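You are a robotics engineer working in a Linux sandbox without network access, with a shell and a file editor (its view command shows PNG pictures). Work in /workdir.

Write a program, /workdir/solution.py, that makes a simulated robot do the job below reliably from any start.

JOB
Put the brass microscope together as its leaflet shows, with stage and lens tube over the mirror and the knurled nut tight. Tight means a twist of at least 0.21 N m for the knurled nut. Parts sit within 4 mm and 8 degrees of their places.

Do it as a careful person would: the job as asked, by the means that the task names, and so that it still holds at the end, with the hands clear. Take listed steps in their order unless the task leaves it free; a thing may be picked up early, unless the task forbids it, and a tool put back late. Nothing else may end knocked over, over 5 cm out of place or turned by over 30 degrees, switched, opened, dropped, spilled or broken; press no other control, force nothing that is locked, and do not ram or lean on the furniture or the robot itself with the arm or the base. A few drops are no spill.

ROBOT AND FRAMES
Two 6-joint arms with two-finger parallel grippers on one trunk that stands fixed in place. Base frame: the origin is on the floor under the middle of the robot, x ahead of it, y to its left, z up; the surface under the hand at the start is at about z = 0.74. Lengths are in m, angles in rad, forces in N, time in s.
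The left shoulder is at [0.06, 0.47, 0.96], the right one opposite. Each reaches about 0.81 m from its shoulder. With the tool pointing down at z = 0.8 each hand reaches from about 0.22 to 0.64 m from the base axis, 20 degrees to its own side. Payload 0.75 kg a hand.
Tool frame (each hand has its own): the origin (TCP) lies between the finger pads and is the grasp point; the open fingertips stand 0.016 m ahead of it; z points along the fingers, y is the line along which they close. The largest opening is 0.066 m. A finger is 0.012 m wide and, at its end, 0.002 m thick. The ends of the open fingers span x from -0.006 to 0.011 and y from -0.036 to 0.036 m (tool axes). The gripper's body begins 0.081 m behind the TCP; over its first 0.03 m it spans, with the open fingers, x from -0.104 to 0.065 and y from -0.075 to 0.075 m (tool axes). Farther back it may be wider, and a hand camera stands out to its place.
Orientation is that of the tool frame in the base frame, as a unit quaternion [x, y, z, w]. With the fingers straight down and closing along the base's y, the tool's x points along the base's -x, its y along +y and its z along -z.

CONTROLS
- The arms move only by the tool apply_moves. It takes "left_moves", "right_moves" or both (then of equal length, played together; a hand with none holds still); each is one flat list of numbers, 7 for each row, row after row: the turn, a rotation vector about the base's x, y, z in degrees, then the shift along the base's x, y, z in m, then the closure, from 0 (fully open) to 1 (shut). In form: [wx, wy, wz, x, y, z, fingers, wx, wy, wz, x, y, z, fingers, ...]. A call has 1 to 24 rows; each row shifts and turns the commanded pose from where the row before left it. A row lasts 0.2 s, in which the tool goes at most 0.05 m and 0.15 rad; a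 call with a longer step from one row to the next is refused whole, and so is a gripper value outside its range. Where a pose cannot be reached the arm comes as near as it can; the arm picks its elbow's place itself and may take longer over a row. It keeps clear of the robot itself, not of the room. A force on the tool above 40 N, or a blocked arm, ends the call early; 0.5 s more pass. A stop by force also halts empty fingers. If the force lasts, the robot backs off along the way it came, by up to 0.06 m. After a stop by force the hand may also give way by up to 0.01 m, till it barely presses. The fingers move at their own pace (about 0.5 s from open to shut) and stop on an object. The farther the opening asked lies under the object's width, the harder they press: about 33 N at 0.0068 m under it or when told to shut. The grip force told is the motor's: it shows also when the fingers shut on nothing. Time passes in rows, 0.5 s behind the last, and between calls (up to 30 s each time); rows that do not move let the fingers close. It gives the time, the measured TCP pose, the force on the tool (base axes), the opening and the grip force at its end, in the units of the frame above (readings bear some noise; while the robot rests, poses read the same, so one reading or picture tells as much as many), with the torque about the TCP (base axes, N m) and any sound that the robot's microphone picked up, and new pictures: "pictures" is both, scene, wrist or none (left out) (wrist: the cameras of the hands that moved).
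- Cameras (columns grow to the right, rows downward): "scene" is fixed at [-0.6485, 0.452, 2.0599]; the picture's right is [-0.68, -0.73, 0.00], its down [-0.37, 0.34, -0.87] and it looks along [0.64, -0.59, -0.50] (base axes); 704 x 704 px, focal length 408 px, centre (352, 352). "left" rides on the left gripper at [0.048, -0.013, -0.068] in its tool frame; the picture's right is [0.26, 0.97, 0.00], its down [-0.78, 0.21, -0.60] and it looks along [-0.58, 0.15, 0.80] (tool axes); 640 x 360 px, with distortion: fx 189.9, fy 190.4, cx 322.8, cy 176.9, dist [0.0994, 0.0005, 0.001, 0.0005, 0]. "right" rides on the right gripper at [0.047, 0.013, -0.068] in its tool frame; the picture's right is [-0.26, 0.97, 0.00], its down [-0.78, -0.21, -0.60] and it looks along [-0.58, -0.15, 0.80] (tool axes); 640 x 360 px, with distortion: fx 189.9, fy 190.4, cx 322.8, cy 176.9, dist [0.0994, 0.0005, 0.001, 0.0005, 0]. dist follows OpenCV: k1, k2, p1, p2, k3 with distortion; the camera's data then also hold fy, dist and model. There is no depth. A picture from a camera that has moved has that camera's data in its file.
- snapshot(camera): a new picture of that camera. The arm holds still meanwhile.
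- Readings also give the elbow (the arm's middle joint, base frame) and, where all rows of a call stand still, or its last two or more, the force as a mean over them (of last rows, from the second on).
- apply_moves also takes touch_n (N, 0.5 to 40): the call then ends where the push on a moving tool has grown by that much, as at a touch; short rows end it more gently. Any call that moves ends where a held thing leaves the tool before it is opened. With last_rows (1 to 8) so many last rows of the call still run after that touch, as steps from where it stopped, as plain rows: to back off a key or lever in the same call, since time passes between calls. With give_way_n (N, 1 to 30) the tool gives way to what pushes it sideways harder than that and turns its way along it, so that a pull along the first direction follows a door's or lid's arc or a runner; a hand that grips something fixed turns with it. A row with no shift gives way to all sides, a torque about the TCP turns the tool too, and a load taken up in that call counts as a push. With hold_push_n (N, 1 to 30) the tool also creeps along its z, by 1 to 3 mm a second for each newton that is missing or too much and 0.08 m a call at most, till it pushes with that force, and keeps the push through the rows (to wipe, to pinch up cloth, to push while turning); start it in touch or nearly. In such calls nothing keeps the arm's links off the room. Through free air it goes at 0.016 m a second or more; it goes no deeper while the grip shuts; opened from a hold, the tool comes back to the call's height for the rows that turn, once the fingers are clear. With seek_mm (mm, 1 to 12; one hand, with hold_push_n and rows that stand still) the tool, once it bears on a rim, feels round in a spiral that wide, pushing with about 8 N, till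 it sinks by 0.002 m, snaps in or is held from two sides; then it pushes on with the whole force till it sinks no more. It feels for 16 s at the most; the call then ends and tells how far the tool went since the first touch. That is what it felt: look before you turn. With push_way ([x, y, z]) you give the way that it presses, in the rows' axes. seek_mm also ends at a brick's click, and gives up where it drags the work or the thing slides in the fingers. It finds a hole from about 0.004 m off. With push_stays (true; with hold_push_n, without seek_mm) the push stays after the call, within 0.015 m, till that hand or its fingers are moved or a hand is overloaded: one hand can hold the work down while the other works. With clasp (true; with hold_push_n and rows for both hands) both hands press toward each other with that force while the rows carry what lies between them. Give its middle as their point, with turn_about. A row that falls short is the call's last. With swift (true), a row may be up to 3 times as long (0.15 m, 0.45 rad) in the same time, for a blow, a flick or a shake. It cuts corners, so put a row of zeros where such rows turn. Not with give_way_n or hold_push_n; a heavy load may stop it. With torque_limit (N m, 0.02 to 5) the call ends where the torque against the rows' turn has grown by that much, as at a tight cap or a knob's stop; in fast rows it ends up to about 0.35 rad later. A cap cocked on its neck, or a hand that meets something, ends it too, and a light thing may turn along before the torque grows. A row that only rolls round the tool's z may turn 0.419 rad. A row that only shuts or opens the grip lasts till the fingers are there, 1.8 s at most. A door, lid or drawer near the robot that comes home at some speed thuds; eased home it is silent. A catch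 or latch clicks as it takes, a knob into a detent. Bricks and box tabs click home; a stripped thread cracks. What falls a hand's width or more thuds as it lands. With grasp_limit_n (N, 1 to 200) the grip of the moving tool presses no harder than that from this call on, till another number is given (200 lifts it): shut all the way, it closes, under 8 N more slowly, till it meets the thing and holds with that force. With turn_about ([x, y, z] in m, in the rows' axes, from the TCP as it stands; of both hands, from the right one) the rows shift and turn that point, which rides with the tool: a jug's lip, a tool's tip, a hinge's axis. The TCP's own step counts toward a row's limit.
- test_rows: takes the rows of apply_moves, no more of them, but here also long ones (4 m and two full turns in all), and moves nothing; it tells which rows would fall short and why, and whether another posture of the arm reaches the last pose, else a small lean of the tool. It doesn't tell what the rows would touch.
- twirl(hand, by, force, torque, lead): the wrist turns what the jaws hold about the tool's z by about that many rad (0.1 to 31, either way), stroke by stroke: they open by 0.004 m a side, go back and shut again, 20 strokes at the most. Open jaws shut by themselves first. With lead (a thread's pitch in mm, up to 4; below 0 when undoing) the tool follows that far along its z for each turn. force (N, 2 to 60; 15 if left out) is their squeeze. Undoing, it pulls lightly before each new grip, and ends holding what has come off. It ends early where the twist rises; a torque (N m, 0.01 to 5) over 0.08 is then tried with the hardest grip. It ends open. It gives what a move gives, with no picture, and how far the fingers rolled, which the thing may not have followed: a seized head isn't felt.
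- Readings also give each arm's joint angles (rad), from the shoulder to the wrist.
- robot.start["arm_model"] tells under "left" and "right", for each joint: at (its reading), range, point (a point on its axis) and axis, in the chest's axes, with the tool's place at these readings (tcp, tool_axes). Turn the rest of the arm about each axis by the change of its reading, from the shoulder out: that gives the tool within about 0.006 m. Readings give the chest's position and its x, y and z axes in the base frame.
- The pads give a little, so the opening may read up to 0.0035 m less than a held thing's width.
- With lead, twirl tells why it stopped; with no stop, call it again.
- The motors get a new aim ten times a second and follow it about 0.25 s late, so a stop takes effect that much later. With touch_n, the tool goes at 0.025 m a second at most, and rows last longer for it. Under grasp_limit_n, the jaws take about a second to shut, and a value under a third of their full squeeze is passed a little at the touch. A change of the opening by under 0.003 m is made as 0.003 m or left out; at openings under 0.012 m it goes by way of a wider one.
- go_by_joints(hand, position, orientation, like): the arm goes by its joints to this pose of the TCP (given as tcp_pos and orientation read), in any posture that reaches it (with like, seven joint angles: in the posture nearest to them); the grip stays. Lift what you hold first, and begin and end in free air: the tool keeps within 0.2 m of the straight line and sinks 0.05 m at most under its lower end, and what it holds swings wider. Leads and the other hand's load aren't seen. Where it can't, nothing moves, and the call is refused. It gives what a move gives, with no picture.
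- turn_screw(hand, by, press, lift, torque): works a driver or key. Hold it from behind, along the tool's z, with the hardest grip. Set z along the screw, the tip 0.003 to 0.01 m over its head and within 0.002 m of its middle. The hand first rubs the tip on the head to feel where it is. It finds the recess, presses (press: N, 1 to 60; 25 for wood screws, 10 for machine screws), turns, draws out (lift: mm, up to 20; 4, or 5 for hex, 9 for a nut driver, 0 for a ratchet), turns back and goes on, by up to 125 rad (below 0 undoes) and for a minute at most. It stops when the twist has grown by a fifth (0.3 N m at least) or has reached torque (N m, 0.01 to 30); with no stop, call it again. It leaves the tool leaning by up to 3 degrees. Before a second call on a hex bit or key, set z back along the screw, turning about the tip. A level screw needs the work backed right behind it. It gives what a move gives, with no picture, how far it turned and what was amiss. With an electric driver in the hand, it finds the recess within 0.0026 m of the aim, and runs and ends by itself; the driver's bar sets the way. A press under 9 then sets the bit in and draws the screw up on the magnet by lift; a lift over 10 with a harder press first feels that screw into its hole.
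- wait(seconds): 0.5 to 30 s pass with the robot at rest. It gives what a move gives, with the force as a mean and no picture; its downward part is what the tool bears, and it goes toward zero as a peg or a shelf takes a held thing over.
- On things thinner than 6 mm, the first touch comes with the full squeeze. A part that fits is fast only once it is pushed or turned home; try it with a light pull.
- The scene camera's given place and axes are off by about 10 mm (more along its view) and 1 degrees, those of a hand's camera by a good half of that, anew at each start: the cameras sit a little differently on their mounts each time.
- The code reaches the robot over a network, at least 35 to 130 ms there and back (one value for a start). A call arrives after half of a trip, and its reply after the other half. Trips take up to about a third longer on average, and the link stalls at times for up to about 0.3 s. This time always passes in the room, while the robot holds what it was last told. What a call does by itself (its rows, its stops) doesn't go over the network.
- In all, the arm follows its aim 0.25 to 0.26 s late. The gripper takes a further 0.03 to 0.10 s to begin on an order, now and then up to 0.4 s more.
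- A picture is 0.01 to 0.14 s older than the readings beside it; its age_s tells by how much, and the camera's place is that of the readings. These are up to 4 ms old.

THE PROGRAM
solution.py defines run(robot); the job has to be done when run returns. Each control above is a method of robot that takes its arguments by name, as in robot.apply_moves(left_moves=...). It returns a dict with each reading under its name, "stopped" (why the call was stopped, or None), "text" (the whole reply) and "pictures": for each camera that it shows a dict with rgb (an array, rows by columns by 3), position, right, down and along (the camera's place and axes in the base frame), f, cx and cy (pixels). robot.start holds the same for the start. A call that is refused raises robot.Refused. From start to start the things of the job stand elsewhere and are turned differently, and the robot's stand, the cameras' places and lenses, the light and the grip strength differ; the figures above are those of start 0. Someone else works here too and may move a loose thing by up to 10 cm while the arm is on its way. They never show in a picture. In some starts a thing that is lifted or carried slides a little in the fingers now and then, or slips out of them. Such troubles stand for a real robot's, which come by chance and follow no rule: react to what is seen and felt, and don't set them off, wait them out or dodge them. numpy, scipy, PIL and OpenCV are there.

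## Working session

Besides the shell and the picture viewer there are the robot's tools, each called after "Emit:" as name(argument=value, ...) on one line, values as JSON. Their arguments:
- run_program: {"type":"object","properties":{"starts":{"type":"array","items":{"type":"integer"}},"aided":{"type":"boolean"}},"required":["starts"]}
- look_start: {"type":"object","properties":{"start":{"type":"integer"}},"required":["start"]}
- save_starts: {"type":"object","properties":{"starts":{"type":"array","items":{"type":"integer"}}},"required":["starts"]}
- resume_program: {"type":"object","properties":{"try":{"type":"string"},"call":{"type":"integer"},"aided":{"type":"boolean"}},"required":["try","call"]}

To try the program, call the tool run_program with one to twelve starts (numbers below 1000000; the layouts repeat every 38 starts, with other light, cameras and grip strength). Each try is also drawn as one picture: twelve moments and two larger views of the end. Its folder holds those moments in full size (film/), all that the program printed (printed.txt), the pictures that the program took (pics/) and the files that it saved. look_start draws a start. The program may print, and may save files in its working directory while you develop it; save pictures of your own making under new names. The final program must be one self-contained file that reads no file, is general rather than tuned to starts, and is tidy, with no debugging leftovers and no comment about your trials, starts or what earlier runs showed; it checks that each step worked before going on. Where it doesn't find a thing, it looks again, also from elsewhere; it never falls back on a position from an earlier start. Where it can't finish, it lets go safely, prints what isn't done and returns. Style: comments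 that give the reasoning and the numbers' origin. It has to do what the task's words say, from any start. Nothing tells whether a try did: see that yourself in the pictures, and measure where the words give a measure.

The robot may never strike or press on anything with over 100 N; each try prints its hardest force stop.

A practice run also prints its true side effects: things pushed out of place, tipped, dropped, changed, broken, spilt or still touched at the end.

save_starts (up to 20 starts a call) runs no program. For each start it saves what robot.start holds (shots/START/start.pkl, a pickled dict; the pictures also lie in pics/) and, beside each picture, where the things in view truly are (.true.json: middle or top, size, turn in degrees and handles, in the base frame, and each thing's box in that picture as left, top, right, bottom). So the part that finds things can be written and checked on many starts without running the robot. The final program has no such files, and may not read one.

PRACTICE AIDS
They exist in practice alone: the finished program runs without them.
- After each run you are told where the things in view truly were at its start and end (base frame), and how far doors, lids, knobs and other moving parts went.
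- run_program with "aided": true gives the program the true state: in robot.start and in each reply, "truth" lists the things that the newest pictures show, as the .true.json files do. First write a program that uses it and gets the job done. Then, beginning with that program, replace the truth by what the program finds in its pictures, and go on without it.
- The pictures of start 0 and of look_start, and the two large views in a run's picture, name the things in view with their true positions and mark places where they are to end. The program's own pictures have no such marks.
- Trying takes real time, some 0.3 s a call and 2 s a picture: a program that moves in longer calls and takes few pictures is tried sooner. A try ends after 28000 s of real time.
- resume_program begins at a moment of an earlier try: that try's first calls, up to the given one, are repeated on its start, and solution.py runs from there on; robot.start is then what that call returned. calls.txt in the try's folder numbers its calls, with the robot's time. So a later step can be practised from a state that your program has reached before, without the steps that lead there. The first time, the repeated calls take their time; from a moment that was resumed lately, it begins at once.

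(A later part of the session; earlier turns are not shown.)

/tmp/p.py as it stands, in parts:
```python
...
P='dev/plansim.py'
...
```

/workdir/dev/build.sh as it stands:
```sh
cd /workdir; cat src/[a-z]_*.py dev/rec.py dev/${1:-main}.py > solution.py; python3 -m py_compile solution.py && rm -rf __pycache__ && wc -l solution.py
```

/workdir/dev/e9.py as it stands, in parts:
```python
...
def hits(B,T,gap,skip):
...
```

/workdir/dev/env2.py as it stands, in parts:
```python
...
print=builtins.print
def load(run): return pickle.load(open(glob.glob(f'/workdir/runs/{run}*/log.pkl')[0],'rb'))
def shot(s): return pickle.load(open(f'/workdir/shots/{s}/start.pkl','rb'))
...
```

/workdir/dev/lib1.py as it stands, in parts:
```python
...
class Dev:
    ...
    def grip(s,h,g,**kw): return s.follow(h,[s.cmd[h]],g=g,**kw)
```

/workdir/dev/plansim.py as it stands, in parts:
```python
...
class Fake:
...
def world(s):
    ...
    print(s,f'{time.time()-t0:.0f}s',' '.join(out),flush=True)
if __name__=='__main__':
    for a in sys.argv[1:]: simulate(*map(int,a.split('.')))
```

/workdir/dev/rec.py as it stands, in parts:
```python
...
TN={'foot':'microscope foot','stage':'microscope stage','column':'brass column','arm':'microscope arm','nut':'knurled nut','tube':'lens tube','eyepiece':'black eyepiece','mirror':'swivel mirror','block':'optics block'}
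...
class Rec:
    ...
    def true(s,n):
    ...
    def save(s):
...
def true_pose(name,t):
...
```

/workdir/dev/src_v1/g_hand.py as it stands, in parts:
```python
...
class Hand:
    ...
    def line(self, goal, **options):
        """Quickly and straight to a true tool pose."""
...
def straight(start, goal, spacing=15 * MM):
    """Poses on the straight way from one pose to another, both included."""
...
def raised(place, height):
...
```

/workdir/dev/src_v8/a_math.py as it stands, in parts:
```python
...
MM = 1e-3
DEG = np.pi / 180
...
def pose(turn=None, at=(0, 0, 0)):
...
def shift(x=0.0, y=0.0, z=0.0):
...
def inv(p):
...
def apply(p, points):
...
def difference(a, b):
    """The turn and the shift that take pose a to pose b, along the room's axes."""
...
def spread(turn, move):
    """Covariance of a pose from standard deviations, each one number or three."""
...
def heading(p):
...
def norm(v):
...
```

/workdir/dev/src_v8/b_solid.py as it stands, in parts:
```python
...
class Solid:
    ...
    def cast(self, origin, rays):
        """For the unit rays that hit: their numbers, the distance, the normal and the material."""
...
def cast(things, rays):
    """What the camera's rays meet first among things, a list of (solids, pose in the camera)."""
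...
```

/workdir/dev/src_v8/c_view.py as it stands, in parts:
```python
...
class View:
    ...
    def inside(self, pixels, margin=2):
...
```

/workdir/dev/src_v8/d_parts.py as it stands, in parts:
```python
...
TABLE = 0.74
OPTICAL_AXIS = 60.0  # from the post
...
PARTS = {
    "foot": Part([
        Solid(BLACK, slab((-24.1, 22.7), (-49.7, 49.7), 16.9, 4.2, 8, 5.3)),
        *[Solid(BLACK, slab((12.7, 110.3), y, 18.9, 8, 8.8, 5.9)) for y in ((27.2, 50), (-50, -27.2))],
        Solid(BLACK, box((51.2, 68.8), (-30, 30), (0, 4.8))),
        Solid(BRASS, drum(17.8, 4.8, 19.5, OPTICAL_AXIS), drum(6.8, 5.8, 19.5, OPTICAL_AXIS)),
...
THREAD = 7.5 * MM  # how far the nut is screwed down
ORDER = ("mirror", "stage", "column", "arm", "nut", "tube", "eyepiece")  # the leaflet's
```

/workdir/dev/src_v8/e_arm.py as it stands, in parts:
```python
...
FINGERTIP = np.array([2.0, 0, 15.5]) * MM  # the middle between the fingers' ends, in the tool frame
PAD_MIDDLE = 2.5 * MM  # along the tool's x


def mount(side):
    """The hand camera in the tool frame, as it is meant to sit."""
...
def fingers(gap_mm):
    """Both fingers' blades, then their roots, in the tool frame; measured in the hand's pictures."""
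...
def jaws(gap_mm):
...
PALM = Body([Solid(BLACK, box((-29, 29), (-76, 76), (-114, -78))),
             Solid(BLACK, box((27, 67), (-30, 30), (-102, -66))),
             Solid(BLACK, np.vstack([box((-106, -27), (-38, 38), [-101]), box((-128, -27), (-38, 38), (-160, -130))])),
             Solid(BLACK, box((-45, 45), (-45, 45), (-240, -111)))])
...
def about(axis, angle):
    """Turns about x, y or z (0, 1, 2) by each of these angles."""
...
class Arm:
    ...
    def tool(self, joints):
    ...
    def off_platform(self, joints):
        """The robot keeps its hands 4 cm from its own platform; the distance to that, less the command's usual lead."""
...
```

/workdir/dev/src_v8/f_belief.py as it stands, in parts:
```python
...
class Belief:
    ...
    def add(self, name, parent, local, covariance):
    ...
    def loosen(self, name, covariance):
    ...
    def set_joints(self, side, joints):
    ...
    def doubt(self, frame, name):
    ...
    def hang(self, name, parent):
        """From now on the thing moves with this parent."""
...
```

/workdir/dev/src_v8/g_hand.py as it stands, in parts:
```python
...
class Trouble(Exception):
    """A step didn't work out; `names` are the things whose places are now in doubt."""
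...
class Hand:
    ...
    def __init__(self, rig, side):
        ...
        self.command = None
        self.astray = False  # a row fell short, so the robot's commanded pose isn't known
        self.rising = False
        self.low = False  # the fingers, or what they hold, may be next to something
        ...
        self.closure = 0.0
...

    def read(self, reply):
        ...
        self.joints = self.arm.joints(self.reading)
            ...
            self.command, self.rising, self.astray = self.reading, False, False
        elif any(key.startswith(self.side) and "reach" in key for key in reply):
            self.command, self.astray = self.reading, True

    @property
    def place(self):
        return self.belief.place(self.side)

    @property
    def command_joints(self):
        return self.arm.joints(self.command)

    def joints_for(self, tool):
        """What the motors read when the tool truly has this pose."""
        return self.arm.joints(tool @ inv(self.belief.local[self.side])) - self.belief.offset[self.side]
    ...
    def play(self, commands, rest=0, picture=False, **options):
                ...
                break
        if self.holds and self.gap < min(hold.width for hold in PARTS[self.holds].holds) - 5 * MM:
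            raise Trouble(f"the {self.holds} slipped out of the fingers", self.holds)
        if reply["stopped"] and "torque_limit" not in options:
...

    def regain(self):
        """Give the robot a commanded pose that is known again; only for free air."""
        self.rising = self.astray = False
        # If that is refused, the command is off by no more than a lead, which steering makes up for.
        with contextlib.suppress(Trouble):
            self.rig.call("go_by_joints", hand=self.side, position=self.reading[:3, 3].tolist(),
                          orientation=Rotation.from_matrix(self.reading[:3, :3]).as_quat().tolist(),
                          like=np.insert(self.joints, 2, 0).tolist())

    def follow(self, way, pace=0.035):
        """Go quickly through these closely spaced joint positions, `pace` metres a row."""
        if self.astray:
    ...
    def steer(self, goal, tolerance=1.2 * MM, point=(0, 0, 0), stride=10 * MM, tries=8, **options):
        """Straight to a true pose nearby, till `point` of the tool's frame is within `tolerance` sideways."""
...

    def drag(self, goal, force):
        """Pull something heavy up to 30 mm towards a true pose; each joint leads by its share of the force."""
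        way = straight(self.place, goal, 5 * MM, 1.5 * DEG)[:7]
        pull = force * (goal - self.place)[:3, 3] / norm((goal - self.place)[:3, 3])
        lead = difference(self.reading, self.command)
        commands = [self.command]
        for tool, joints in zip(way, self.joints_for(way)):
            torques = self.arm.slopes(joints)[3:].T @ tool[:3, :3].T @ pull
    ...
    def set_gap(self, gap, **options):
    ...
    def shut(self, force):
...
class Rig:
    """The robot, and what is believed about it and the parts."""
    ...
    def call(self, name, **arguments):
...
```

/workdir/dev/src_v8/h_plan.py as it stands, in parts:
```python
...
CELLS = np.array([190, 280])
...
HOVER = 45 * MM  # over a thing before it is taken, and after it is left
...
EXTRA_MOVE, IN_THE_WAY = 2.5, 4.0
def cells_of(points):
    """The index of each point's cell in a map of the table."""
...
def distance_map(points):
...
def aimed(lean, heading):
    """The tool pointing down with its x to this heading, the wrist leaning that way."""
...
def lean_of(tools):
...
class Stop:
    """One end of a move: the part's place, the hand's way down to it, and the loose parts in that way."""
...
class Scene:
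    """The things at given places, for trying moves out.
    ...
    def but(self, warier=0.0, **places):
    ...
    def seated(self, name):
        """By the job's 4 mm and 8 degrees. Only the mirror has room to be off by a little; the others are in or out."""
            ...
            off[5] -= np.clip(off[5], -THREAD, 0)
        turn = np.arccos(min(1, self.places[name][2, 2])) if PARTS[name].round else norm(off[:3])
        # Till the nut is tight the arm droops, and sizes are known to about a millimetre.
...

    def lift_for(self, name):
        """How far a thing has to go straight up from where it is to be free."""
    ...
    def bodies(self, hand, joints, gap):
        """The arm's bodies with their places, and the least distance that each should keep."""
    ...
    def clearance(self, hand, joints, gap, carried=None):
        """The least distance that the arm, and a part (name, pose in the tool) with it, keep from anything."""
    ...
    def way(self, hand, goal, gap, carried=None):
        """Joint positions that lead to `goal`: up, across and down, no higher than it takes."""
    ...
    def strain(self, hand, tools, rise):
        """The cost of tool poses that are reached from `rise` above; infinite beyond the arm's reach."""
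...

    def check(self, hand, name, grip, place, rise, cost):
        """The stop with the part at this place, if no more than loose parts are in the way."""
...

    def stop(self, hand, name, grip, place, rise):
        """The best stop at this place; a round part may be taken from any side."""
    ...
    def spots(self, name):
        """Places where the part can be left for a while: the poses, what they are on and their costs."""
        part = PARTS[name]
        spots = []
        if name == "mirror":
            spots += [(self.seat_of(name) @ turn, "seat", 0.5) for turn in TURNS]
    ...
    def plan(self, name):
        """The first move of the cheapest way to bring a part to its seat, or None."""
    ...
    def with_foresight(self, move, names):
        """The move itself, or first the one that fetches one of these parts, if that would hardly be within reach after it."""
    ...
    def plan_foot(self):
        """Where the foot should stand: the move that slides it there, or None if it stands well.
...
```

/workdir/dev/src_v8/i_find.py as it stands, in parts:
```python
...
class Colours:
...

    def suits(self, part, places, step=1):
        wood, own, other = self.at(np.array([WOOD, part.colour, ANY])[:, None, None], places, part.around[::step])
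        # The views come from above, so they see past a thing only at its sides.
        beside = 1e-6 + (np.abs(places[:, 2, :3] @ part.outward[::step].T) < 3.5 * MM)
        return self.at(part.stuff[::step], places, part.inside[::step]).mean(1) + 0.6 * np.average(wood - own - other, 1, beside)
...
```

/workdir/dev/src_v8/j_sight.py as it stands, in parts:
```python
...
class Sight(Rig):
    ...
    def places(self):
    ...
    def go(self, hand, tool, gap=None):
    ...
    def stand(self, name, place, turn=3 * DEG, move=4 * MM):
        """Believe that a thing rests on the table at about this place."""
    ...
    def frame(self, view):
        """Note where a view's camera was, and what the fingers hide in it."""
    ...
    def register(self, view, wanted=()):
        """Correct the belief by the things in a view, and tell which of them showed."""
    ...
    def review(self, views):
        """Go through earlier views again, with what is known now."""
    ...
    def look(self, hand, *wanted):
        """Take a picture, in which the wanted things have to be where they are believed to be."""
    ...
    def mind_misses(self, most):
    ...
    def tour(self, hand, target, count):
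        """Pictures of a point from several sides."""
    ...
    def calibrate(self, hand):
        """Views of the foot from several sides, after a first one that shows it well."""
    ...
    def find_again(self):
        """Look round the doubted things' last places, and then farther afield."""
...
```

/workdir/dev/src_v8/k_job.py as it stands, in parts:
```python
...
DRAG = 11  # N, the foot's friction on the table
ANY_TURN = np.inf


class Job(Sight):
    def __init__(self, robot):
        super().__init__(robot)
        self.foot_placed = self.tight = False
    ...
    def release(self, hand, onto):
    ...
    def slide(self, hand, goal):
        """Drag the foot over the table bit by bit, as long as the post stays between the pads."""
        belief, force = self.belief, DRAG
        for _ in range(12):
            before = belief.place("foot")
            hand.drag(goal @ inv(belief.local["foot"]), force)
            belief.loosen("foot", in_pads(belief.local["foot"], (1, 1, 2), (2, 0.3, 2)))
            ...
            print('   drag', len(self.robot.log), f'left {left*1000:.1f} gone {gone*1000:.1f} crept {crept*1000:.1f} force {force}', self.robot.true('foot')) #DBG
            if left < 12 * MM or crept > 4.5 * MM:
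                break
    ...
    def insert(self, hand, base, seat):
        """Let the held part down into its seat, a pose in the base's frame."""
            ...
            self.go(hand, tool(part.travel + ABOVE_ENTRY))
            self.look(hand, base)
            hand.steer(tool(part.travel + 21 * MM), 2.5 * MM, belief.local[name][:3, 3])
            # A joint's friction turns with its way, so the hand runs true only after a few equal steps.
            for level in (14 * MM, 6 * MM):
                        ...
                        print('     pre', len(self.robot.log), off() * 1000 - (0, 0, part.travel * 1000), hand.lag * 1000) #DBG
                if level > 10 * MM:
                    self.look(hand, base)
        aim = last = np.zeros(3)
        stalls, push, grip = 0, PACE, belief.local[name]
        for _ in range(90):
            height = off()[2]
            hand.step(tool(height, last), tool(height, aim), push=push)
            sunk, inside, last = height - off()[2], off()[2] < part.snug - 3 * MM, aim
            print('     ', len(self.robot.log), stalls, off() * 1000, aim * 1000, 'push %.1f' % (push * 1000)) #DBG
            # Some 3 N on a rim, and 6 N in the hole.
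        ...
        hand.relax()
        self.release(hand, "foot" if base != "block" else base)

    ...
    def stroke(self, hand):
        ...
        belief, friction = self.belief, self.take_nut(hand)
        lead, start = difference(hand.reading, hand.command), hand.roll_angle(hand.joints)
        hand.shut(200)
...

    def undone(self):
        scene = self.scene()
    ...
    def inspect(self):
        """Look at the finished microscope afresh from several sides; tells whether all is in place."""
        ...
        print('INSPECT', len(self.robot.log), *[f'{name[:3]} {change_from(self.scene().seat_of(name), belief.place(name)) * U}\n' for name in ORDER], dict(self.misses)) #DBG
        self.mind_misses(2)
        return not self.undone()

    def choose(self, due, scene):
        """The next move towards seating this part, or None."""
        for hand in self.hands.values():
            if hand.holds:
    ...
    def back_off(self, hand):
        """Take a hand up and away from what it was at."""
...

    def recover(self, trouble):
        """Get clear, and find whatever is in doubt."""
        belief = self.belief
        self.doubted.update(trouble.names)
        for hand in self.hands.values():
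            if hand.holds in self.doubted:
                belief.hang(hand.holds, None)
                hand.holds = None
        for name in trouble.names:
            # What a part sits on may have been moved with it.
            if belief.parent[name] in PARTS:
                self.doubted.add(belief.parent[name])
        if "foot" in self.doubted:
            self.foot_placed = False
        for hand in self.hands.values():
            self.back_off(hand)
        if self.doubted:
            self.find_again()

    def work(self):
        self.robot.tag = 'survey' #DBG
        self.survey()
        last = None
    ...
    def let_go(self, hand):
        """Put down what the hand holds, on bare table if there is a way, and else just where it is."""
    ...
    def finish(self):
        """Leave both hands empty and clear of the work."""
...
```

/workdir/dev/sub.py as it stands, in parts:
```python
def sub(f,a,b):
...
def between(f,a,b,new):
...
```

```bash
cd /workdir && cat > /tmp/e.py <<'E'
exec(open('/workdir/dev/sub.py').read())
g='src/g_hand.py'
sub(g,'''        elif any(key.startswith(self.side) and "reach" in key for key in reply):
            self.command, self.astray = self.reading, True
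''','''        elif any(key.startswith(self.side) and "reach" in key for key in reply):
            self.astray = True
''')
sub(g,'''        self.astray = False  # a row fell short, so the robot's commanded pose isn't known
''','''        self.astray = False  # a row fell short, so the robot's commanded pose is only roughly known
''')
between(g,'    def regain(self):','    def follow(','''    def regain(self):
        """Give the robot a commanded pose that is known again; only for free air."""
        tool, self.astray = self.reading, False
        # If that is refused, steering has to make up for the difference.
        with contextlib.suppress(Trouble):
            self.rig.call("go_by_joints", hand=self.side, position=tool[:3, 3].tolist(),
                          orientation=Rotation.from_matrix(tool[:3, :3]).as_quat().tolist(),
                          like=np.insert(self.joints, 2, 0).tolist())
            self.command, self.rising = self.reading if self.halted else tool, False

''')
between(g,'    def drag(self','        way = straight(self.place, goal, 5','''    def drag(self, goal, force, lead):
        """Pull something heavy up to 30 mm towards a true pose, and go back to the `lead` that puts no load on it.

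        Each joint leads by its share of the force."""
''')
sub(g,'''        lead = difference(self.reading, self.command)
        commands = [self.command]
''','''        commands = [self.command]
''')
sub(g,'''    @property
    def command_joints(self):''','''    @property
    def lead(self):
        return difference(self.reading, self.command)

    @property
    def slipped(self):
        return self.holds and self.gap < min(hold.width for hold in PARTS[self.holds].holds) - 5 * MM

    @property
    def command_joints(self):''')
sub(g,'''        if self.holds and self.gap < min(hold.width for hold in PARTS[self.holds].holds) - 5 * MM:
''','''        if self.slipped:
''')
k='src/k_job.py'
sub(k,'''        belief, force = self.belief, DRAG
''','''        belief, force, lead = self.belief, DRAG, hand.lead
''')
sub(k,'hand.drag(goal @ inv(belief.local["foot"]), force)','hand.drag(goal @ inv(belief.local["foot"]), force, lead)')
sub(k,'if left < 12 * MM or crept','if left < 16 * MM or crept')
sub(k,'lead, start = difference(hand.reading, hand.command), hand.roll','lead, start = hand.lead, hand.roll')
# insert safety
sub(k,'''        part = PARTS[name]

        def off():''','''        part, holder = PARTS[name], "block" if base == "block" else "foot"

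        def off():''')
sub(k,'''            self.look(hand, base)
            hand.steer(tool(part.travel + 21 * MM), 2.5 * MM, belief.local[name][:3, 3])
''','''            self.look(hand, holder)
            if norm(hand.steer(tool(part.travel + 21 * MM), 2.5 * MM, belief.local[name][:3, 3])) > 12 * MM:
                raise Trouble(f"the {name} didn't get over its place")
''')
sub(k,'''                if level > 10 * MM:
                    self.look(hand, base)
''','''                if level > 10 * MM:
                    self.look(hand, holder)
''')
sub(k,'''            height = off()[2]
            hand.step(tool(height, last)''','''            height = off()[2]
            if norm(off()[:2]) > 9 * MM or height < -THREAD - 2 * MM:
                raise Trouble(f"the {name} has missed its place")
            hand.step(tool(height, last)''')
sub(k,'''        self.release(hand, "foot" if base != "block" else base)''','''        self.release(hand, holder)''')
between(k,'    def recover(self, trouble):','    def work(self):','''    def recover(self, trouble):
        """Get clear, and find whatever is in doubt."""
        belief = self.belief
        for name in trouble.names:
            # What a part sits on may have been moved with it.
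            self.doubted |= {name, belief.parent[name]} & set(PARTS)
        for hand in self.hands.values():
            if hand.slipped:
                self.doubted.add(hand.holds)
                belief.hang(hand.holds, None)
                hand.holds = None
        if "foot" in self.doubted:
            self.foot_placed = False
        for hand in self.hands.values():
            self.back_off(hand)
            # A part that is still between the pads, but not as it was taken, is best taken anew.
            if hand.holds in self.doubted:
                self.let_go(hand)
        if self.doubted:
            self.find_again()

''')
i='src/i_find.py'
sub(i,'''    def suits(self, part, places, step=1):
''','''    def suits(self, part, places, step=1):
        if len(places) > 2000:
            return np.concatenate([self.suits(part, half, step) for half in np.array_split(places, 2)])
''')
h='src/h_plan.py'
between(h,'    def check(self, hand','    def stop(self, hand','''    def in_sight(self, hand, name, grip, place):
        """The share of the fixed things round a held part that the camera sees past the part and the fingers."""
        camera = grip.tool @ mount(hand.side)
        points = np.vstack([self.clouds[other][::12] for other in set(self.places) - self.loose - {name}])
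        points = apply(inv(place @ camera), points[norm(points[:, :2] - place[:2, 3]) < 0.12])
        nearby = [(PARTS[name].solids, inv(camera)), (fingers(round(grip.hold.width / MM)), inv(mount(hand.side)))]
        framed = (np.abs(points[:, :2]) < FIELD * points[:, 2:]).all(1)
        return np.mean(framed & np.isinf(cast(nearby, points / norm(points)[:, None])[0]))

    def check(self, hand, name, grip, place, rise, cost):
        """The stop with the part at this place, if no more than loose parts are in the way."""
        part, sweep, hit, tight = PARTS[name], [], set(), 0
        in_hole = apply(place, part.body.corners)[:, 2].min() > TABLE + 3 * MM
        arrives = not np.allclose(place[:3, 2:], self.places[name][:3, 2:], atol=2 * MM)
        for height in np.linspace(0, rise, 2 + int(rise / 0.05)):
            joints = hand.joints_for(raised(place @ grip.tool, height))
            if hand.arm.off_platform(joints) < 0:
                return Stop()
            for body, at, margin in self.bodies(hand, joints, grip.hold.opening):
                for other, gap in self.gaps(body, at, [name]).items():
                    least = margin + self.caution
                    if margin < 2 * MM and other == "table":
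                        # The fingertips may come down to the table.
                        least = -np.inf if gap > 0 else np.inf
                    elif margin < 2 * MM:
                        # They may brush the thing that a part sits in.
                        least = margin if other in self.loose else min(least, margin) - 3.5 * MM * in_hole
                    if gap < least:
                        hit.add(other)
                    else:
                        tight = max(tight, max(least, -2 * MM) + 5 * MM - gap if least > -1 else 0)
                sweep.append((body, at))
                if hit - self.loose:
                    return Stop()
            if arrives:
                gaps = self.gaps(part.body, raised(place, height), [name])
                hit |= {other for other in self.loose if gaps.get(other, 1) < 8 * MM}
                sweep.append((part.body, raised(place, height)))
        if arrives and in_hole:
            # Nothing is fitted blind.
            share = self.in_sight(hand, name, grip, raised(place, part.travel + 14 * MM))
            cost += 4 * max(0, 0.3 - share) if share > 0.06 else np.inf
        return Stop(cost + 120 * tight + IN_THE_WAY * len(hit) + grip.hold.risk, place, sweep, hit)

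''')
sub('src/e_arm.py','''PAD_MIDDLE = 2.5 * MM  # along the tool's x
''','''PAD_MIDDLE = 2.5 * MM  # along the tool's x
FIELD = np.array([1.35, 0.85])  # half of a hand camera's picture, per unit of depth
''')
E
python3 /tmp/e.py; cat > dev/dropsim.py <<'E'
# dropsim.py first last tries [parts]: parts dropped at their turn; is there a plan?
import os
_src=open('/workdir/dev/plansim.py').read().split("if __name__")[0]; exec(_src)
def step(rig,P,cl,table,cnt,n):
    S=Scene(rig.hands,dict(P),cl,table)
    for s in (S,S.but(-5*MM)):
        m=s.plan(n); m=m and s.with_foresight(m,[x for x in ORDER if cnt[x]<3])
        if m: return m,s is not S
    return None,False
def turns(s):
    f=f'/tmp/turns_{s}.pkl'
    if os.path.exists(f): return pickle.load(open(f,'rb'))
    rig=Rig(Fake(shot(0))); P,cl,table=world(s); cnt=collections.Counter(); out={}; rng=np.random.default_rng(s)
    for n in ORDER:
        if n not in P:
            for k in range(200):
                T=pose(None,(0.35,P['foot'][1,3]-0.2,TABLE))@shift(*rng.uniform(-0.07,0.07,2)); pts=apply(T,PARTS[n].points)
                if table[cells_of(pts)].all() and distance_map(np.vstack([cl]+[apply(P[o],PARTS[o].points) for o in P]))[cells_of(pts)].min()>0.015: P[n]=T; break
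    for k in range(6):
        S=Scene(rig.hands,dict(P),cl,table); m=S.plan_foot()
        if m is None: break
        m=S.with_foresight(m,[x for x in ORDER if cnt[x]<3]); cnt[m.name]+=1; P[m.name]=m.end.place
    for n in ORDER:
        for k in range(6):
            m,_=step(rig,P,cl,table,cnt,n)
            if m is None: P[n]=P['foot']@PARTS[n].seat; break
            if m.name==n and n not in out: out[n]=dict(P)
            cnt[m.name]+=1; P[m.name]=m.end.place
            if Scene(rig.hands,P,cl,table).seated(n): break
    pickle.dump((out,cl,table),open(f,'wb')); return out,cl,table
def dropped(s,n,seed):
    out,cl,table=turns(s); rng=np.random.default_rng([s,seed,ORDER.index(n)]); P=dict(out[n]); part=PARTS[n]
    others=distance_map(np.vstack([cl]+[c[c[:,2]<TABLE+0.04] for c in [apply(P[o],PARTS[o].points) for o in P if o!=n]]))
    r=rng.integers(1,len(part.rests)); mid=apply(P[n],part.inside.mean(0))
    for k in range(500):
        T=about(2,rng.uniform(0,7))@part.rests[r]; T[:2,3]+=mid[:2]+rng.normal(0,0.02+k*2e-4,2)-apply(T,part.inside.mean(0))[:2]; pts=apply(T,part.points)
        if table[cells_of(pts)].all() and others[cells_of(pts)].min()>0.003: break
    P[n]=T; return P,cl,table,r
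def trial(s,n,seed):
    t0=time.time(); P,cl,table,r=dropped(s,n,seed); rig=Rig(Fake(shot(0))); cnt=collections.Counter(); out=[]; T=P[n]; res='LOOP'
    for k in range(8):
        m,dare=step(rig,P,cl,table,cnt,n)
        if m is None: res='NOPLAN'; break
        cnt[m.name]+=1; P[m.name]=m.end.place
        out.append(f"{'!'*dare}{m.hand.side[0].upper()}:{m.name[:3]}>{m.onto[0]}{'~'*int(np.ceil(m.grip.hold.risk))}/{lean_of(m.start.place@m.grip.tool)/DEG:.0f}>{lean_of(m.end.place@m.grip.tool)/DEG:.0f}")
        if Scene(rig.hands,P,cl,table).seated(n): res='ok'; break
    print(res,s,n,seed,f'rest{r} up{T[2,:3].round(1)} at{T[:2,3].round(2)} {time.time()-t0:.0f}s',' '.join(out),flush=True)
if __name__=='__main__':
    a,b,t=map(int,sys.argv[1:4])
    for s in range(a,b+1):
        for n in sys.argv[4:] or ORDER:
            if n in turns(s)[0]:
                for seed in range(t): trial(s,n,seed)
E
export OMP_NUM_THREADS=1 OPENBLAS_NUM_THREADS=1; (python3 dev/plansim.py $(seq 0 18) > /tmp/p1.txt 2>&1 &  python3 dev/plansim.py $(seq 19 37) > /tmp/p2.txt 2>&1; wait); cat /tmp/p1.txt /tmp/p2.txt | cut -c1-200; python3 - <<'E'
exec(open('/workdir/dev/env2.py').read())
for n in ORDER: print(n,[r[2,:3].round(2).tolist() for r in PARTS[n].rests])
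E
```

```text
0 11s L:foo/15(-2,6,15,ax0.3) L:mir/45 L:sta/5 L:col/5 L:arm/5 L:nut/45 L:tub/35 L:eye/30
1 18s L:foo/15(-6,2,15,ax1.0) R:mir/25 L:sta/5 L:col/25 L:arm/5 L:nut/5 L:tub/0 R:eye/35
2 20s L:foo/0(-6,-2,0,ax1.0) R:mir/15 L:sta/5^ L:col/0 L:nut>table/0 L:arm/0 L:nut/0 R:tub/25 R:eye/25
3 10s L:foo/0(-2,-6,15,ax0.3) R:mir/15^ L:sta/0 L:col/5 L:arm/10 L:nut/5 L:tub/10 L:eye/0
4 15s R:arm>table/0 R:foo/45(-14,-4,0,ax1.0) R:mir/15 L:sta/30 R:col/30 R:arm/0 L:nut/25 R:tub/0 R:eye/0
5 13s R:foo/30(-10,-4,15,ax1.0) R:mir/15 L:sta>table/0 R:sta/10 R:col/0 L:arm>table/5 R:arm/0 R:nut/5^ R:tub/10 R:eye/0
6 8s L:foo/15(-14,-10,30,ax0.9) R:mir/15 L:sta/10 L:col/25 L:arm>table/5 R:arm/0 L:nut/10 L:tub/15 L:eye/15
7 11s R:foo/20(-2,-6,0,ax0.0) R:mir/15 L:sta>table~~~/30 R:sta/0 R:col/5 L:arm>table~/20 R:arm/0 R:nut/0 R:tub/0 R:eye/10
8 7s L:foo/15(0,8,0,ax0.0) L:mir/15 L:sta/0 L:col/45^ L:arm/0 L:nut/30 R:tub>table/25 L:tub/0 R:eye/55
9 7s L:foo/25(-8,0,0,ax1.0) L:mir/15 L:sta/0 L:col/0 L:arm/25 L:nut/30 L:tub/30 L:eye/10
10 31s L:arm>table/5 L:sta>table/10 L:foo/50(-8,18,15,ax0.3) R:mir>block/0 L:mir/45 L:sta/10 L:col/15 L:arm/0 L:nut/25 R:tub>table/20 L:tub/5 L:eye/0
11 7s R:arm>table~/40 L:mir/15 L:sta/10 L:col/5 L:arm/5^ L:nut/5 L:tub/30 L:eye/25
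12 7s R:mir>block/20 L:mir/20 L:sta/10 L:col/20 L:arm/0 L:nut/25 L:tub/0 L:eye/0
13 18s R:foo/35(-10,6,15,ax1.0) R:mir/15 L:sta/5 R:col/20 L:arm>table~/30 L:nut>table/10 L:arm/5 L:nut/5 R:tub/25 R:eye/15
14 5s L:foo/25(-16,-4,15,ax1.0) R:mir/15 L:sta/0 L:col/0 L:arm/10 R:nut/20 R:tub/25 R:eye/15
15 8s L:nut>table/0 L:foo/25(-12,0,15,ax1.0) R:mir/15 L:sta/20 L:col/5 L:arm/0 L:nut/0 R:tub/30 R:eye/10
16 7s L:foo/25(-12,0,15,ax1.0) R:mir/15 L:sta/10 R:col/15 L:arm/0 R:nut/15 L:tub/35 R:eye/10
17 8s L:foo/5(-10,-2,30,ax0.9) R:mir/20 L:sta/0 L:col/20 L:arm/5 R:nut/35 L:tub/0 L:eye/30
18 5s L:foo/15(-10,-4,30,ax0.9) R:mir/15 L:sta/5 L:col/25 L:arm/5 L:nut/0 R:tub/15 L:eye/15
19 16s R:mir>block/35 L:mir/25 L:sta/0 L:col/25 L:arm/15^ R:nut>table/30 L:nut/5 L:tub/0 L:eye/10
20 9s L:foo/40(-16,2,0,ax1.0) R:mir/15 L:sta/0 R:col/25 L:arm>table~/25 L:arm/0 R:nut/20 R:tub/20 R:eye/40
21 20s L:foo/40(-4,12,30,ax0.5) R:mir/20 L:eye>table/20 L:sta/0 L:col/10 R:arm>table/0 L:arm/5 L:nut/15 R:tub/35 L:eye/10
22 8s L:foo/15(-8,-2,15,ax1.0) R:mir/20 L:sta/5 R:col/30^ L:arm/0 L:nut/40 L:tub/5 R:eye/25
23 14s L:foo/25(-8,2,15,ax1.0) R:mir/20 L:sta/5^ L:col/35 L:arm/5^ R:nut/25 R:tub/20 L:eye/15
24 13s L:foo/40(-16,4,0,ax1.0) R:mir/20 L:sta/5 L:col/0 L:arm/0 R:nut/25 L:tub/5 R:eye/25
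25 19s R:col>table/0 R:foo/30(-10,-4,0,ax1.0) R:mir/15 L:sta>table/0 L:sta/25 R:col/0 L:arm/35^ L:nut/25 R:tub/30 R:eye/10
26 17s L:foo/25(-8,0,0,ax1.0) R:mir>seat/35 L:mir/15 L:nut>table/5 L:sta/0 L:col/30 L:arm>table~/20 L:arm/0 L:nut/0 L:tub/40^ L:eye/25
27 15s R:foo/20(-6,-2,-15,ax1.0) R:mir/15 L:sta>table/0 L:sta/25 R:col/5 L:arm>table/5 L:arm/20^ R:nut/5 R:tub/5 L:eye/15
28 6s L:foo/30(-16,-2,0,ax1.0) R:mir/15 L:sta/0 L:col/30 L:arm/0 L:nut/10^ L:tub/15 R:eye/35
29 8s L:foo/15(-6,0,15,ax1.0) R:mir/25 L:sta/0 R:col/35^ L:arm/0 L:nut/10 L:tub/15 R:eye/30
30 14s L:mir/20 L:sta/5^ L:col/0 L:arm/0 R:nut>table/25 L:nut/0 L:eye>table/20 L:tub/5 L:eye/0
31 8s L:foo/30(-12,0,0,ax1.0) R:mir/15 L:sta/0 R:col/15 L:arm/20^ R:nut/10^ R:tub/15 R:eye/15
32 25s L:nut>table/0 L:arm>table/0 L:foo/50(-8,16,15,ax0.3) R:mir>block/0 L:mir/40 R:tub>table/10 L:sta>table~~~/30 L:sta/20 R:col>table/5 L:col/5 L:arm/0 L:nut/0 L:tub/20 R:eye>table/40 L:eye/15
33 13s R:sta>table/0 L:foo/30(-14,-6,0,ax1.0) R:mir/15 R:sta/5 L:col/10 L:arm/15 R:nut/20 R:tub/0 R:eye/25
34 7s L:foo/5(-6,-4,15,ax1.0) R:mir/20^ L:sta/0 L:col/0 L:arm/5 L:nut/0 L:tub/15 L:eye/35
35 16s L:foo/15(-2,8,0,ax0.0) R:mir>block/30 L:mir/50^ L:sta/10 L:col/0 L:arm/30^ L:nut/40 L:tub/0 L:eye/0
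36 5s L:mir/15 L:sta/0 L:col/10 L:arm/15^ L:nut/10 L:tub/30 L:eye/35
37 22s L:foo/25(-16,10,30,ax0.9) R:mir/40 L:sta/0 L:col/45 L:arm>table~/25 L:arm/0 L:nut/10 L:tub/0 L:eye/5
mirror [[0.0, 0.0, 1.0], [0.97, -0.06, 0.25], [-0.87, -0.0, -0.49], [-0.9, -0.13, 0.41], [-0.35, -0.0, -0.94], [0.0, -1.0, 0.0], [0.0, 1.0, 0.0], [0.0, -0.66, 0.75], [0.0, 0.66, 0.75]]
stage [[0.0, 0.0, 1.0], [-0.17, 0.0, -0.99], [0.0, -1.0, 0.0], [0.0, 1.0, 0.0], [0.52, -0.86, 0.0], [0.52, 0.86, 0.0], [1.0, 0.0, 0.0], [-1.0, 0.0, 0.0]]
column [[0.0, 0.0, 1.0], [1.0, 0.0, 0.0]]
arm [[0.0, 0.0, 1.0], [0.11, 0.0, -0.99], [0.06, -1.0, 0.0], [0.06, 1.0, 0.0], [1.0, 0.0, 0.0]]
nut [[0.0, 0.0, 1.0], [0.0, 0.0, -1.0], [1.0, 0.0, 0.0]]
tube [[0.0, 0.0, 1.0], [0.99, 0.0, 0.13], [0.0, 0.0, -1.0]]
eyepiece [[0.0, 0.0, 1.0], [0.98, 0.0, 0.21], [0.0, 0.0, -1.0]]
```

```bash
cd /workdir && export OMP_NUM_THREADS=1 OPENBLAS_NUM_THREADS=1; (python3 dev/dropsim.py 0 37 1 > /tmp/drop1.txt 2>&1 &) ; cat > /tmp/t.py <<'E'
exec(open('/workdir/dev/env2.py').read())
places={n:shift(z=TABLE)@PARTS[n].seat for n in ('foot',*ORDER)}
S=Scene({},places,np.zeros((0,3)),np.ones(CELLS,bool))
for lean in (45,50,55,60):
  for y,z in ((14,24),(14,25.5),(15,26),(15,28)):
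    tool=shift(z=TABLE)@pose(aimed(lean*DEG,np.pi/2),np.array((60,y,z))*MM)@shift(*-FINGERTIP)
    f=lambda d:{k[:3]:round(v*1000,1) for k,v in d.items() if v<0.03}
    print(lean,y,z,'palm',f(S.gaps(PALM,tool)),'open',f(S.gaps(jaws(27),tool)),'shut',f(S.gaps(jaws(12),tool)))
E
python3 /tmp/t.py
```

```text
45 14 24 palm {'nut': np.float64(22.7), 'tub': np.float64(8.2), 'eye': np.float64(8.3)} open {'tab': np.float64(19.8), 'foo': np.float64(8.2), 'mir': np.float64(3.7), 'sta': np.float64(-4.1), 'col': np.float64(24.5), 'tub': np.float64(28.6)} shut {'tab': np.float64(19.8), 'foo': np.float64(7.3), 'mir': np.float64(0.3), 'sta': np.float64(-3.9), 'col': np.float64(27.9), 'tub': np.float64(28.6)}
45 14 25.5 palm {'nut': np.float64(23.7), 'tub': np.float64(8.0), 'eye': np.float64(8.1)} open {'tab': np.float64(21.3), 'foo': np.float64(9.0), 'mir': np.float64(3.6), 'sta': np.float64(-3.5), 'col': np.float64(23.6), 'tub': np.float64(27.7)} shut {'tab': np.float64(21.3), 'foo': np.float64(8.3), 'mir': np.float64(0.2), 'sta': np.float64(-3.5), 'col': np.float64(28.0), 'tub': np.float64(27.7)}
45 15 26 palm {'nut': np.float64(24.8), 'tub': np.float64(8.9), 'eye': np.float64(9.0)} open {'tab': np.float64(21.8), 'foo': np.float64(9.7), 'mir': np.float64(3.7), 'sta': np.float64(-2.7), 'col': np.float64(24.1), 'tub': np.float64(28.2)} shut {'tab': np.float64(21.8), 'foo': np.float64(9.4), 'mir': np.float64(0.4), 'sta': np.float64(-2.7), 'col': np.float64(28.5), 'tub': np.float64(28.2)}
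45 15 28 palm {'nut': np.float64(26.2), 'tub': np.float64(9.3), 'eye': np.float64(8.8)} open {'tab': np.float64(23.8), 'foo': np.float64(10.8), 'mir': np.float64(4.7), 'sta': np.float64(-4.1), 'col': np.float64(23.4), 'tub': np.float64(27.0)} shut {'tab': np.float64(23.8), 'foo': np.float64(10.8), 'mir': np.float64(-0.0), 'sta': np.float64(-4.1), 'col': np.float64(28.3), 'tub': np.float64(27.0)}
50 14 24 palm {'tab': np.float64(26.6), 'tub': np.float64(20.9), 'eye': np.float64(22.9)} open {'tab': np.float64(19.4), 'foo': np.float64(7.6), 'mir': np.float64(3.6), 'sta': np.float64(-1.3), 'col': np.float64(28.2)} shut {'tab': np.float64(19.4), 'foo': np.float64(7.3), 'mir': np.float64(0.4), 'sta': np.float64(-1.3), 'col': np.float64(29.9)}
50 14 25.5 palm {'tab': np.float64(28.1), 'tub': np.float64(20.6), 'eye': np.float64(22.6)} open {'tab': np.float64(20.9), 'foo': np.float64(8.9), 'mir': np.float64(3.5), 'sta': np.float64(-2.0), 'col': np.float64(27.2)} shut {'tab': np.float64(20.9), 'foo': np.float64(8.3), 'mir': np.float64(0.5), 'sta': np.float64(-2.0), 'col': np.float64(29.2)}
50 15 26 palm {'tab': np.float64(28.6), 'tub': np.float64(21.4), 'eye': np.float64(23.4)} open {'tab': np.float64(21.4), 'foo': np.float64(8.9), 'mir': np.float64(4.3), 'sta': np.float64(-1.4), 'col': np.float64(27.6)} shut {'tab': np.float64(21.4), 'foo': np.float64(8.9), 'mir': np.float64(0.4), 'sta': np.float64(-1.4), 'col': np.float64(29.5)}
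50 15 28 palm {'tub': np.float64(21.9), 'eye': np.float64(23.0)} open {'tab': np.float64(23.4), 'foo': np.float64(10.6), 'mir': np.float64(4.7), 'sta': np.float64(-2.4), 'col': np.float64(26.3)} shut {'tab': np.float64(23.4), 'foo': np.float64(10.6), 'mir': np.float64(0.2), 'sta': np.float64(-2.4), 'col': np.float64(29.5)}
55 14 24 palm {'tab': np.float64(17.5)} open {'tab': np.float64(19.1), 'foo': np.float64(6.5), 'mir': np.float64(3.6), 'sta': np.float64(1.5)} shut {'tab': np.float64(19.1), 'foo': np.float64(6.5), 'mir': np.float64(0.4), 'sta': np.float64(1.5)}
55 14 25.5 palm {'tab': np.float64(19.0)} open {'tab': np.float64(20.6), 'foo': np.float64(7.9), 'mir': np.float64(3.6), 'sta': np.float64(1.8)} shut {'tab': np.float64(20.6), 'foo': np.float64(7.9), 'mir': np.float64(0.5), 'sta': np.float64(1.8)}
55 15 26 palm {'tab': np.float64(19.5)} open {'tab': np.float64(21.1), 'foo': np.float64(8.0), 'mir': np.float64(4.7), 'sta': np.float64(2.3)} shut {'tab': np.float64(21.1), 'foo': np.float64(8.0), 'mir': np.float64(0.4), 'sta': np.float64(2.3)}
55 15 28 palm {'tab': np.float64(21.5)} open {'tab': np.float64(23.1), 'foo': np.float64(9.8), 'mir': np.float64(4.6), 'sta': np.float64(1.1), 'col': np.float64(29.3)} shut {'tab': np.float64(23.1), 'foo': np.float64(9.8), 'mir': np.float64(0.3), 'sta': np.float64(1.1)}
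60 14 24 palm {'tab': np.float64(8.5)} open {'tab': np.float64(18.8), 'foo': np.float64(5.2), 'mir': np.float64(3.5), 'sta': np.float64(4.9)} shut {'tab': np.float64(18.8), 'foo': np.float64(5.2), 'mir': np.float64(0.5), 'sta': np.float64(4.9)}
60 14 25.5 palm {'tab': np.float64(10.0)} open {'tab': np.float64(20.3), 'foo': np.float64(6.6), 'mir': np.float64(4.1), 'sta': np.float64(4.2)} shut {'tab': np.float64(20.3), 'foo': np.float64(6.6), 'mir': np.float64(0.5), 'sta': np.float64(4.2)}
60 15 26 palm {'tab': np.float64(10.5)} open {'tab': np.float64(20.8), 'foo': np.float64(6.8), 'mir': np.float64(4.7), 'sta': np.float64(5.3)} shut {'tab': np.float64(20.8), 'foo': np.float64(6.8), 'mir': np.float64(0.4), 'sta': np.float64(5.3)}
60 15 28 palm {'tab': np.float64(12.5)} open {'tab': np.float64(22.8), 'foo': np.float64(8.7), 'mir': np.float64(4.6), 'sta': np.float64(4.6)} shut {'tab': np.float64(22.8), 'foo': np.float64(8.7), 'mir': np.float64(0.3), 'sta': np.float64(4.6)}
```

```bash
cd /workdir && cat > /tmp/e.py <<'E'
exec(open('/workdir/dev/sub.py').read())
k='src/k_job.py'
sub(k,'''ANY_TURN = np.inf
''','''ANY_TURN = np.inf
# The fingertips round either upright of the mirror's yoke, in the foot's frame. At this lean the
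# fingers pass 5 mm under the stage and over the foot, and the camera stays 1 cm above the table.
YOKE_GRIPS = [pose(aimed(60 * DEG, side * np.pi / 2), np.array([OPTICAL_AXIS, side * 15, 25.5]) * MM) @ shift(*-FINGERTIP)
              for side in (1, -1)]
''')
sub(k,'''    def undone(self):''','''    def mirror_turn(self, hand):
        self.belief.loosen("mirror", spread(np.array([0.5, 0.5, 12]) * DEG, 0.3 * MM))
        self.look(hand, "mirror")
        return heading(self.belief.between("foot", "mirror")[0])

    def square_mirror(self):
        """A jolt can turn the mirror on its peg. See that from the side, and pinch its yoke back into line."""
        belief, scene, back = self.belief, self.scene(), shift(z=-50 * MM)
        choices = [(scene.strain(hand, belief.place("foot") @ grip @ back, HOVER), hand, grip)
                   for hand in self.hands.values() for grip in YOKE_GRIPS
                   if all(scene.but(mirror=shift(z=-1)).clearance(hand, hand.joints_for(tool), 36 * MM) > 2 * MM
                          for tool in straight(belief.place("foot") @ grip, belief.place("foot") @ grip @ back))]
        cost, hand, grip = min(choices, key=lambda choice: choice[0], default=(np.inf, None, None))
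        if cost == np.inf:
            return
        self.go(hand, raised(belief.place("foot") @ grip @ back, 5 * MM), 36 * MM)
        self.look(hand, "foot")
        hand.steer(belief.place("foot") @ grip @ back, 3 * MM)
        for _ in range(4):
            turn = self.mirror_turn(hand)
            print('   mirror turn', len(self.robot.log), hand.side, '%.1f' % (turn / DEG), self.robot.true('mirror'), self.robot.true('foot')) #DBG
            if abs(turn) < 3.5 * DEG:
                return
            try:
                # The upright is 11.4 mm wide, and stands 18.3 mm from the peg.
                opening = 22 * MM + 2 * 18.3 * MM * abs(np.sin(turn))
                hand.set_gap(opening)
                hand.steer(belief.place("foot") @ grip @ shift(z=-20 * MM), 1.5 * MM, stride=6 * MM)
                self.look(hand)
                off = hand.steer(belief.place("foot") @ grip, 0.7 * MM, FINGERTIP, 5 * MM)
                print('      off', off * 1000) #DBG
                if norm(off) < 5 * MM:
                    hand.shut(8)
                    hand.set_gap(opening)
            finally:
                hand.steer(belief.place("foot") @ grip @ back, 3 * MM, stride=6 * MM)
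        if abs(self.mirror_turn(hand)) > 7 * DEG:
            raise Trouble("the mirror stays turned")

    def undone(self):''')
sub(k,'''        self.mind_misses(2)
        return not self.undone()''','''        self.mind_misses(2)
        if self.undone():
            return False
        self.robot.tag = 'square' #DBG
        self.square_mirror()
        return True''')
h='src/h_plan.py'
between(h,'        turn = np.arccos(min(1, self.places[name][2, 2])) if PARTS','    def lift_for','''        if name == "mirror" and self.seated("stage"):
            # Under the stage it can't be taken out again, but it can be turned where it sits.
            off[2] -= np.clip(off[2], -30 * DEG, 30 * DEG)
        turn = np.arccos(min(1, self.places[name][2, 2])) if PARTS[name].round else norm(off[:3])
        # Till the nut is tight the arm droops, and sizes are known to about a millimetre.
        return norm(off[3:]) < 4.5 * MM and turn < (6 if name == "mirror" else 8) * DEG

''')
E
python3 /tmp/e.py; cat > dev/mirror_test.py <<'E'

def run(robot):
    import traceback
    R=Rec(robot); job=Job(R); R.states=[]; b=job.belief
    fit0=job.fit
    def fit(view,name,*a):
        f=fit0(view,name,*a)
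        if f.count>0: R.fits.append((len(R.log)-1,view.side,name,f.outline.pixels.astype(np.float32),f.hits.astype(np.float32),f.score,f.surprise,bool(a)))
        return f
    job.fit=fit
    try:
        for h in job.hands.values():
            for k in range(3):
                if TN['foot'] in R.T: break
                R.snapshot(camera='scene')
        job.stand('foot',true_pose('foot',R.T[TN['foot']]),1*DEG,2*MM)
        if TN['block'] in R.T: job.stand('block',true_pose('block',R.T[TN['block']]))
        for n in ORDER:
            b.add(n,'foot',PARTS[n].seat@shift(z=-THREAD*(n=='nut')),np.zeros((6,6))); b.loosen(n,spread(1*DEG,1*MM))
        for h in job.hands.values(): job.calibrate(h)
        print('inspect',job.inspect(),R.true('mirror'),R.true('foot'))
        job.finish()
    except Exception: print(traceback.format_exc()); builtins.print('CRASH')
    finally: R.save()
E
sh dev/build.sh mirror_test; tail -3 runs/029_start0/calls.txt | cut -c1-200;  tail -2 runs/029_start15/calls.txt | cut -c1-200; cat /tmp/drop1.txt | cut -c1-150
```

```text
2494 solution.py
861 1161.0 s apply_moves
862 1161.7 s apply_moves
863 1167.5 s apply_moves
813 1131.9 s apply_moves
814 1136.7 s apply_moves
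NOPLAN 0 mirror 0 rest7 up[ 0.  -0.7  0.8] at[ 0.52 -0.07] 0s 
ok 0 stage 0 rest7 up[-1.  0.  0.] at[0.39 0.29] 4s L:sta>t~/60>45 L:sta>s/5>5
NOPLAN 0 column 0 rest1 up[1. 0. 0.] at[0.4  0.14] 2s 
NOPLAN 0 arm 0 rest3 up[0.1 1.  0. ] at[0.34 0.04] 0s 
NOPLAN 0 nut 0 rest1 up[ 0.  0. -1.] at[ 0.49 -0.09] 0s 
NOPLAN 0 tube 0 rest2 up[ 0.  0. -1.] at[0.58 0.11] 0s 
NOPLAN 0 eyepiece 0 rest2 up[ 0.  0. -1.] at[ 0.35 -0.17] 0s 
NOPLAN 1 mirror 0 rest4 up[-0.4 -0.  -0.9] at[ 0.4 -0.1] 0s 
```

Emit:
resume_program(try="029_start0", call=862, aided=true)

```text
start 0: the program ran to its end; ended at 1233 s after 25 calls; force stops 0; side effects: none; picture: runs/030_start0/film.png
truly, at the start (base frame, m): swivel mirror middle [0.505, -0.017, 0.784], turned -84.0 degrees; microscope stage middle [0.403, 0.297, 0.749], turned -45.0 degrees; brass column middle [0.401, 0.186, 0.757], turned 155.0 degrees; microscope arm middle [0.365, 0.096, 0.752], turned -6.0 degrees; lens tube middle [0.621, 0.058, 0.795], turned -2.0 degrees; black eyepiece middle [0.352, -0.136, 0.756], turned 139.0 degrees; knurled nut middle [0.463, -0.111, 0.747], turned -24.0 degrees; microscope foot middle [0.513, 0.135, 0.814], turned -90.0 degrees; green plug middle [0.319, -0.257, 0.747], turned 0.0 degrees; optics block middle [0.56, -0.026, 0.757], turned -99.0 degrees; red plug middle [0.474, -0.247, 0.747], turned 0.0 degrees; yellow plug middle [0.369, -0.302, 0.747], turned 0.0 degrees; blue plug middle [0.424, -0.307, 0.747], turned 0.0 degrees; microscope leaflet middle [0.814, 0.101, 0.873], turned -84.0 degrees
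truly, at the end (base frame, m): swivel mirror middle [0.477, 0.193, 0.77], turned -98.0 degrees; microscope stage middle [0.497, 0.193, 0.813], turned -89.0 degrees; brass column middle [0.537, 0.193, 0.839], turned 175.0 degrees; microscope arm middle [0.505, 0.193, 0.868], turned -89.0 degrees; lens tube middle [0.477, 0.193, 0.879], turned 34.0 degrees; black eyepiece middle [0.477, 0.193, 0.931], turned 164.0 degrees; knurled nut middle [0.537, 0.194, 0.881], turned 22.0 degrees; optics block middle [0.56, -0.024, 0.757], turned -100.0 degrees; green plug middle [0.319, -0.257, 0.747], turned 0.0 degrees; yellow plug middle [0.369, -0.302, 0.747], turned 0.0 degrees; red plug middle [0.474, -0.247, 0.747], turned 0.0 degrees; microscope foot middle [0.494, 0.193, 0.814], turned -89.0 degrees; telegraph set middle [0.622, -0.515, 0.813], turned -90.0 degrees
CRASH
```

```bash
cd /workdir; cat runs/030_start0/dbg.txt | cut -c1-200 | tail -20
```

```text
Traceback (most recent call last):
  File "solution.py", line 2490, in run
    for h in job.hands.values(): job.calibrate(h)
                                 ~~~~~~~~~~~~~^^^
  File "solution.py", line 1877, in calibrate
    raise Trouble(f"the {hand.side} camera doesn't find the microscope's foot")
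<run_path>.Trouble: the left camera doesn't find the microscope's foot
```

```bash
cd /workdir && python3 - <<'E'
exec(open('/workdir/dev/sub.py').read())
sub('dev/mirror_test.py',"        for h in job.hands.values(): job.calibrate(h)\n","""        for h in job.hands.values():
            v=job.tour(h,apply(b.place('foot'),(0.04,0,0)),6); job.review(v); print([job.register(x) for x in v]); b.set_joints(h.side,h.joints)
""")
E
sh dev/build.sh mirror_test; awk '{print $1,$3,$5}' /tmp/drop1.txt | sort | uniq -c
```

```text
2495 solution.py
      7 NOPLAN arm rest1
     12 NOPLAN arm rest2
      5 NOPLAN arm rest3
      2 NOPLAN arm rest4
     14 NOPLAN column rest1
     19 NOPLAN eyepiece rest2
      5 NOPLAN mirror rest1
      3 NOPLAN mirror rest2
      5 NOPLAN mirror rest4
      5 NOPLAN mirror rest5
      5 NOPLAN mirror rest6
      6 NOPLAN mirror rest7
      8 NOPLAN mirror rest8
     18 NOPLAN nut rest1
      1 NOPLAN nut rest2
      2 NOPLAN stage rest1
      2 NOPLAN stage rest3
      1 NOPLAN stage rest6
      1 NOPLAN stage rest7
      3 NOPLAN tube rest1
      3 NOPLAN tube rest2
      4 ok arm rest1
      8 ok arm rest4
     24 ok column rest1
     19 ok eyepiece rest1
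      1 ok mirror rest3
     19 ok nut rest2
      5 ok stage rest2
      6 ok stage rest3
      5 ok stage rest4
      3 ok stage rest5
      5 ok stage rest6
      8 ok stage rest7
     17 ok tube rest1
     15 ok tube rest2
```

Emit:
resume_program(try="029_start0", call=862, aided=true)

```text
start 0: the program ran to its end; ended at 1336 s after 106 calls; force stops 0; side effects: none; picture: runs/031_start0/film.png
truly, at the start (base frame, m): swivel mirror middle [0.505, -0.017, 0.784], turned -84.0 degrees; microscope stage middle [0.403, 0.297, 0.749], turned -45.0 degrees; brass column middle [0.401, 0.186, 0.757], turned 155.0 degrees; microscope arm middle [0.365, 0.096, 0.752], turned -6.0 degrees; lens tube middle [0.621, 0.058, 0.795], turned -2.0 degrees; black eyepiece middle [0.352, -0.136, 0.756], turned 139.0 degrees; knurled nut middle [0.463, -0.111, 0.747], turned -24.0 degrees; microscope foot middle [0.513, 0.135, 0.814], turned -90.0 degrees; green plug middle [0.319, -0.257, 0.747], turned 0.0 degrees; optics block middle [0.56, -0.026, 0.757], turned -99.0 degrees; red plug middle [0.474, -0.247, 0.747], turned 0.0 degrees; yellow plug middle [0.369, -0.302, 0.747], turned 0.0 degrees; blue plug middle [0.424, -0.307, 0.747], turned 0.0 degrees; microscope leaflet middle [0.814, 0.101, 0.873], turned -84.0 degrees
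truly, at the end (base frame, m): swivel mirror middle [0.477, 0.193, 0.77], turned -89.0 degrees; microscope stage middle [0.497, 0.193, 0.813], turned -89.0 degrees; microscope arm middle [0.505, 0.193, 0.868], turned -89.0 degrees; lens tube middle [0.477, 0.193, 0.879], turned 34.0 degrees; black eyepiece middle [0.477, 0.193, 0.931], turned 164.0 degrees; knurled nut middle [0.537, 0.194, 0.881], turned 22.0 degrees; yellow plug middle [0.369, -0.302, 0.747], turned 0.0 degrees; green plug middle [0.319, -0.257, 0.747], turned 0.0 degrees; telegraph set middle [0.622, -0.515, 0.813], turned -90.0 degrees; microscope foot middle [0.494, 0.193, 0.814], turned -89.0 degrees
```

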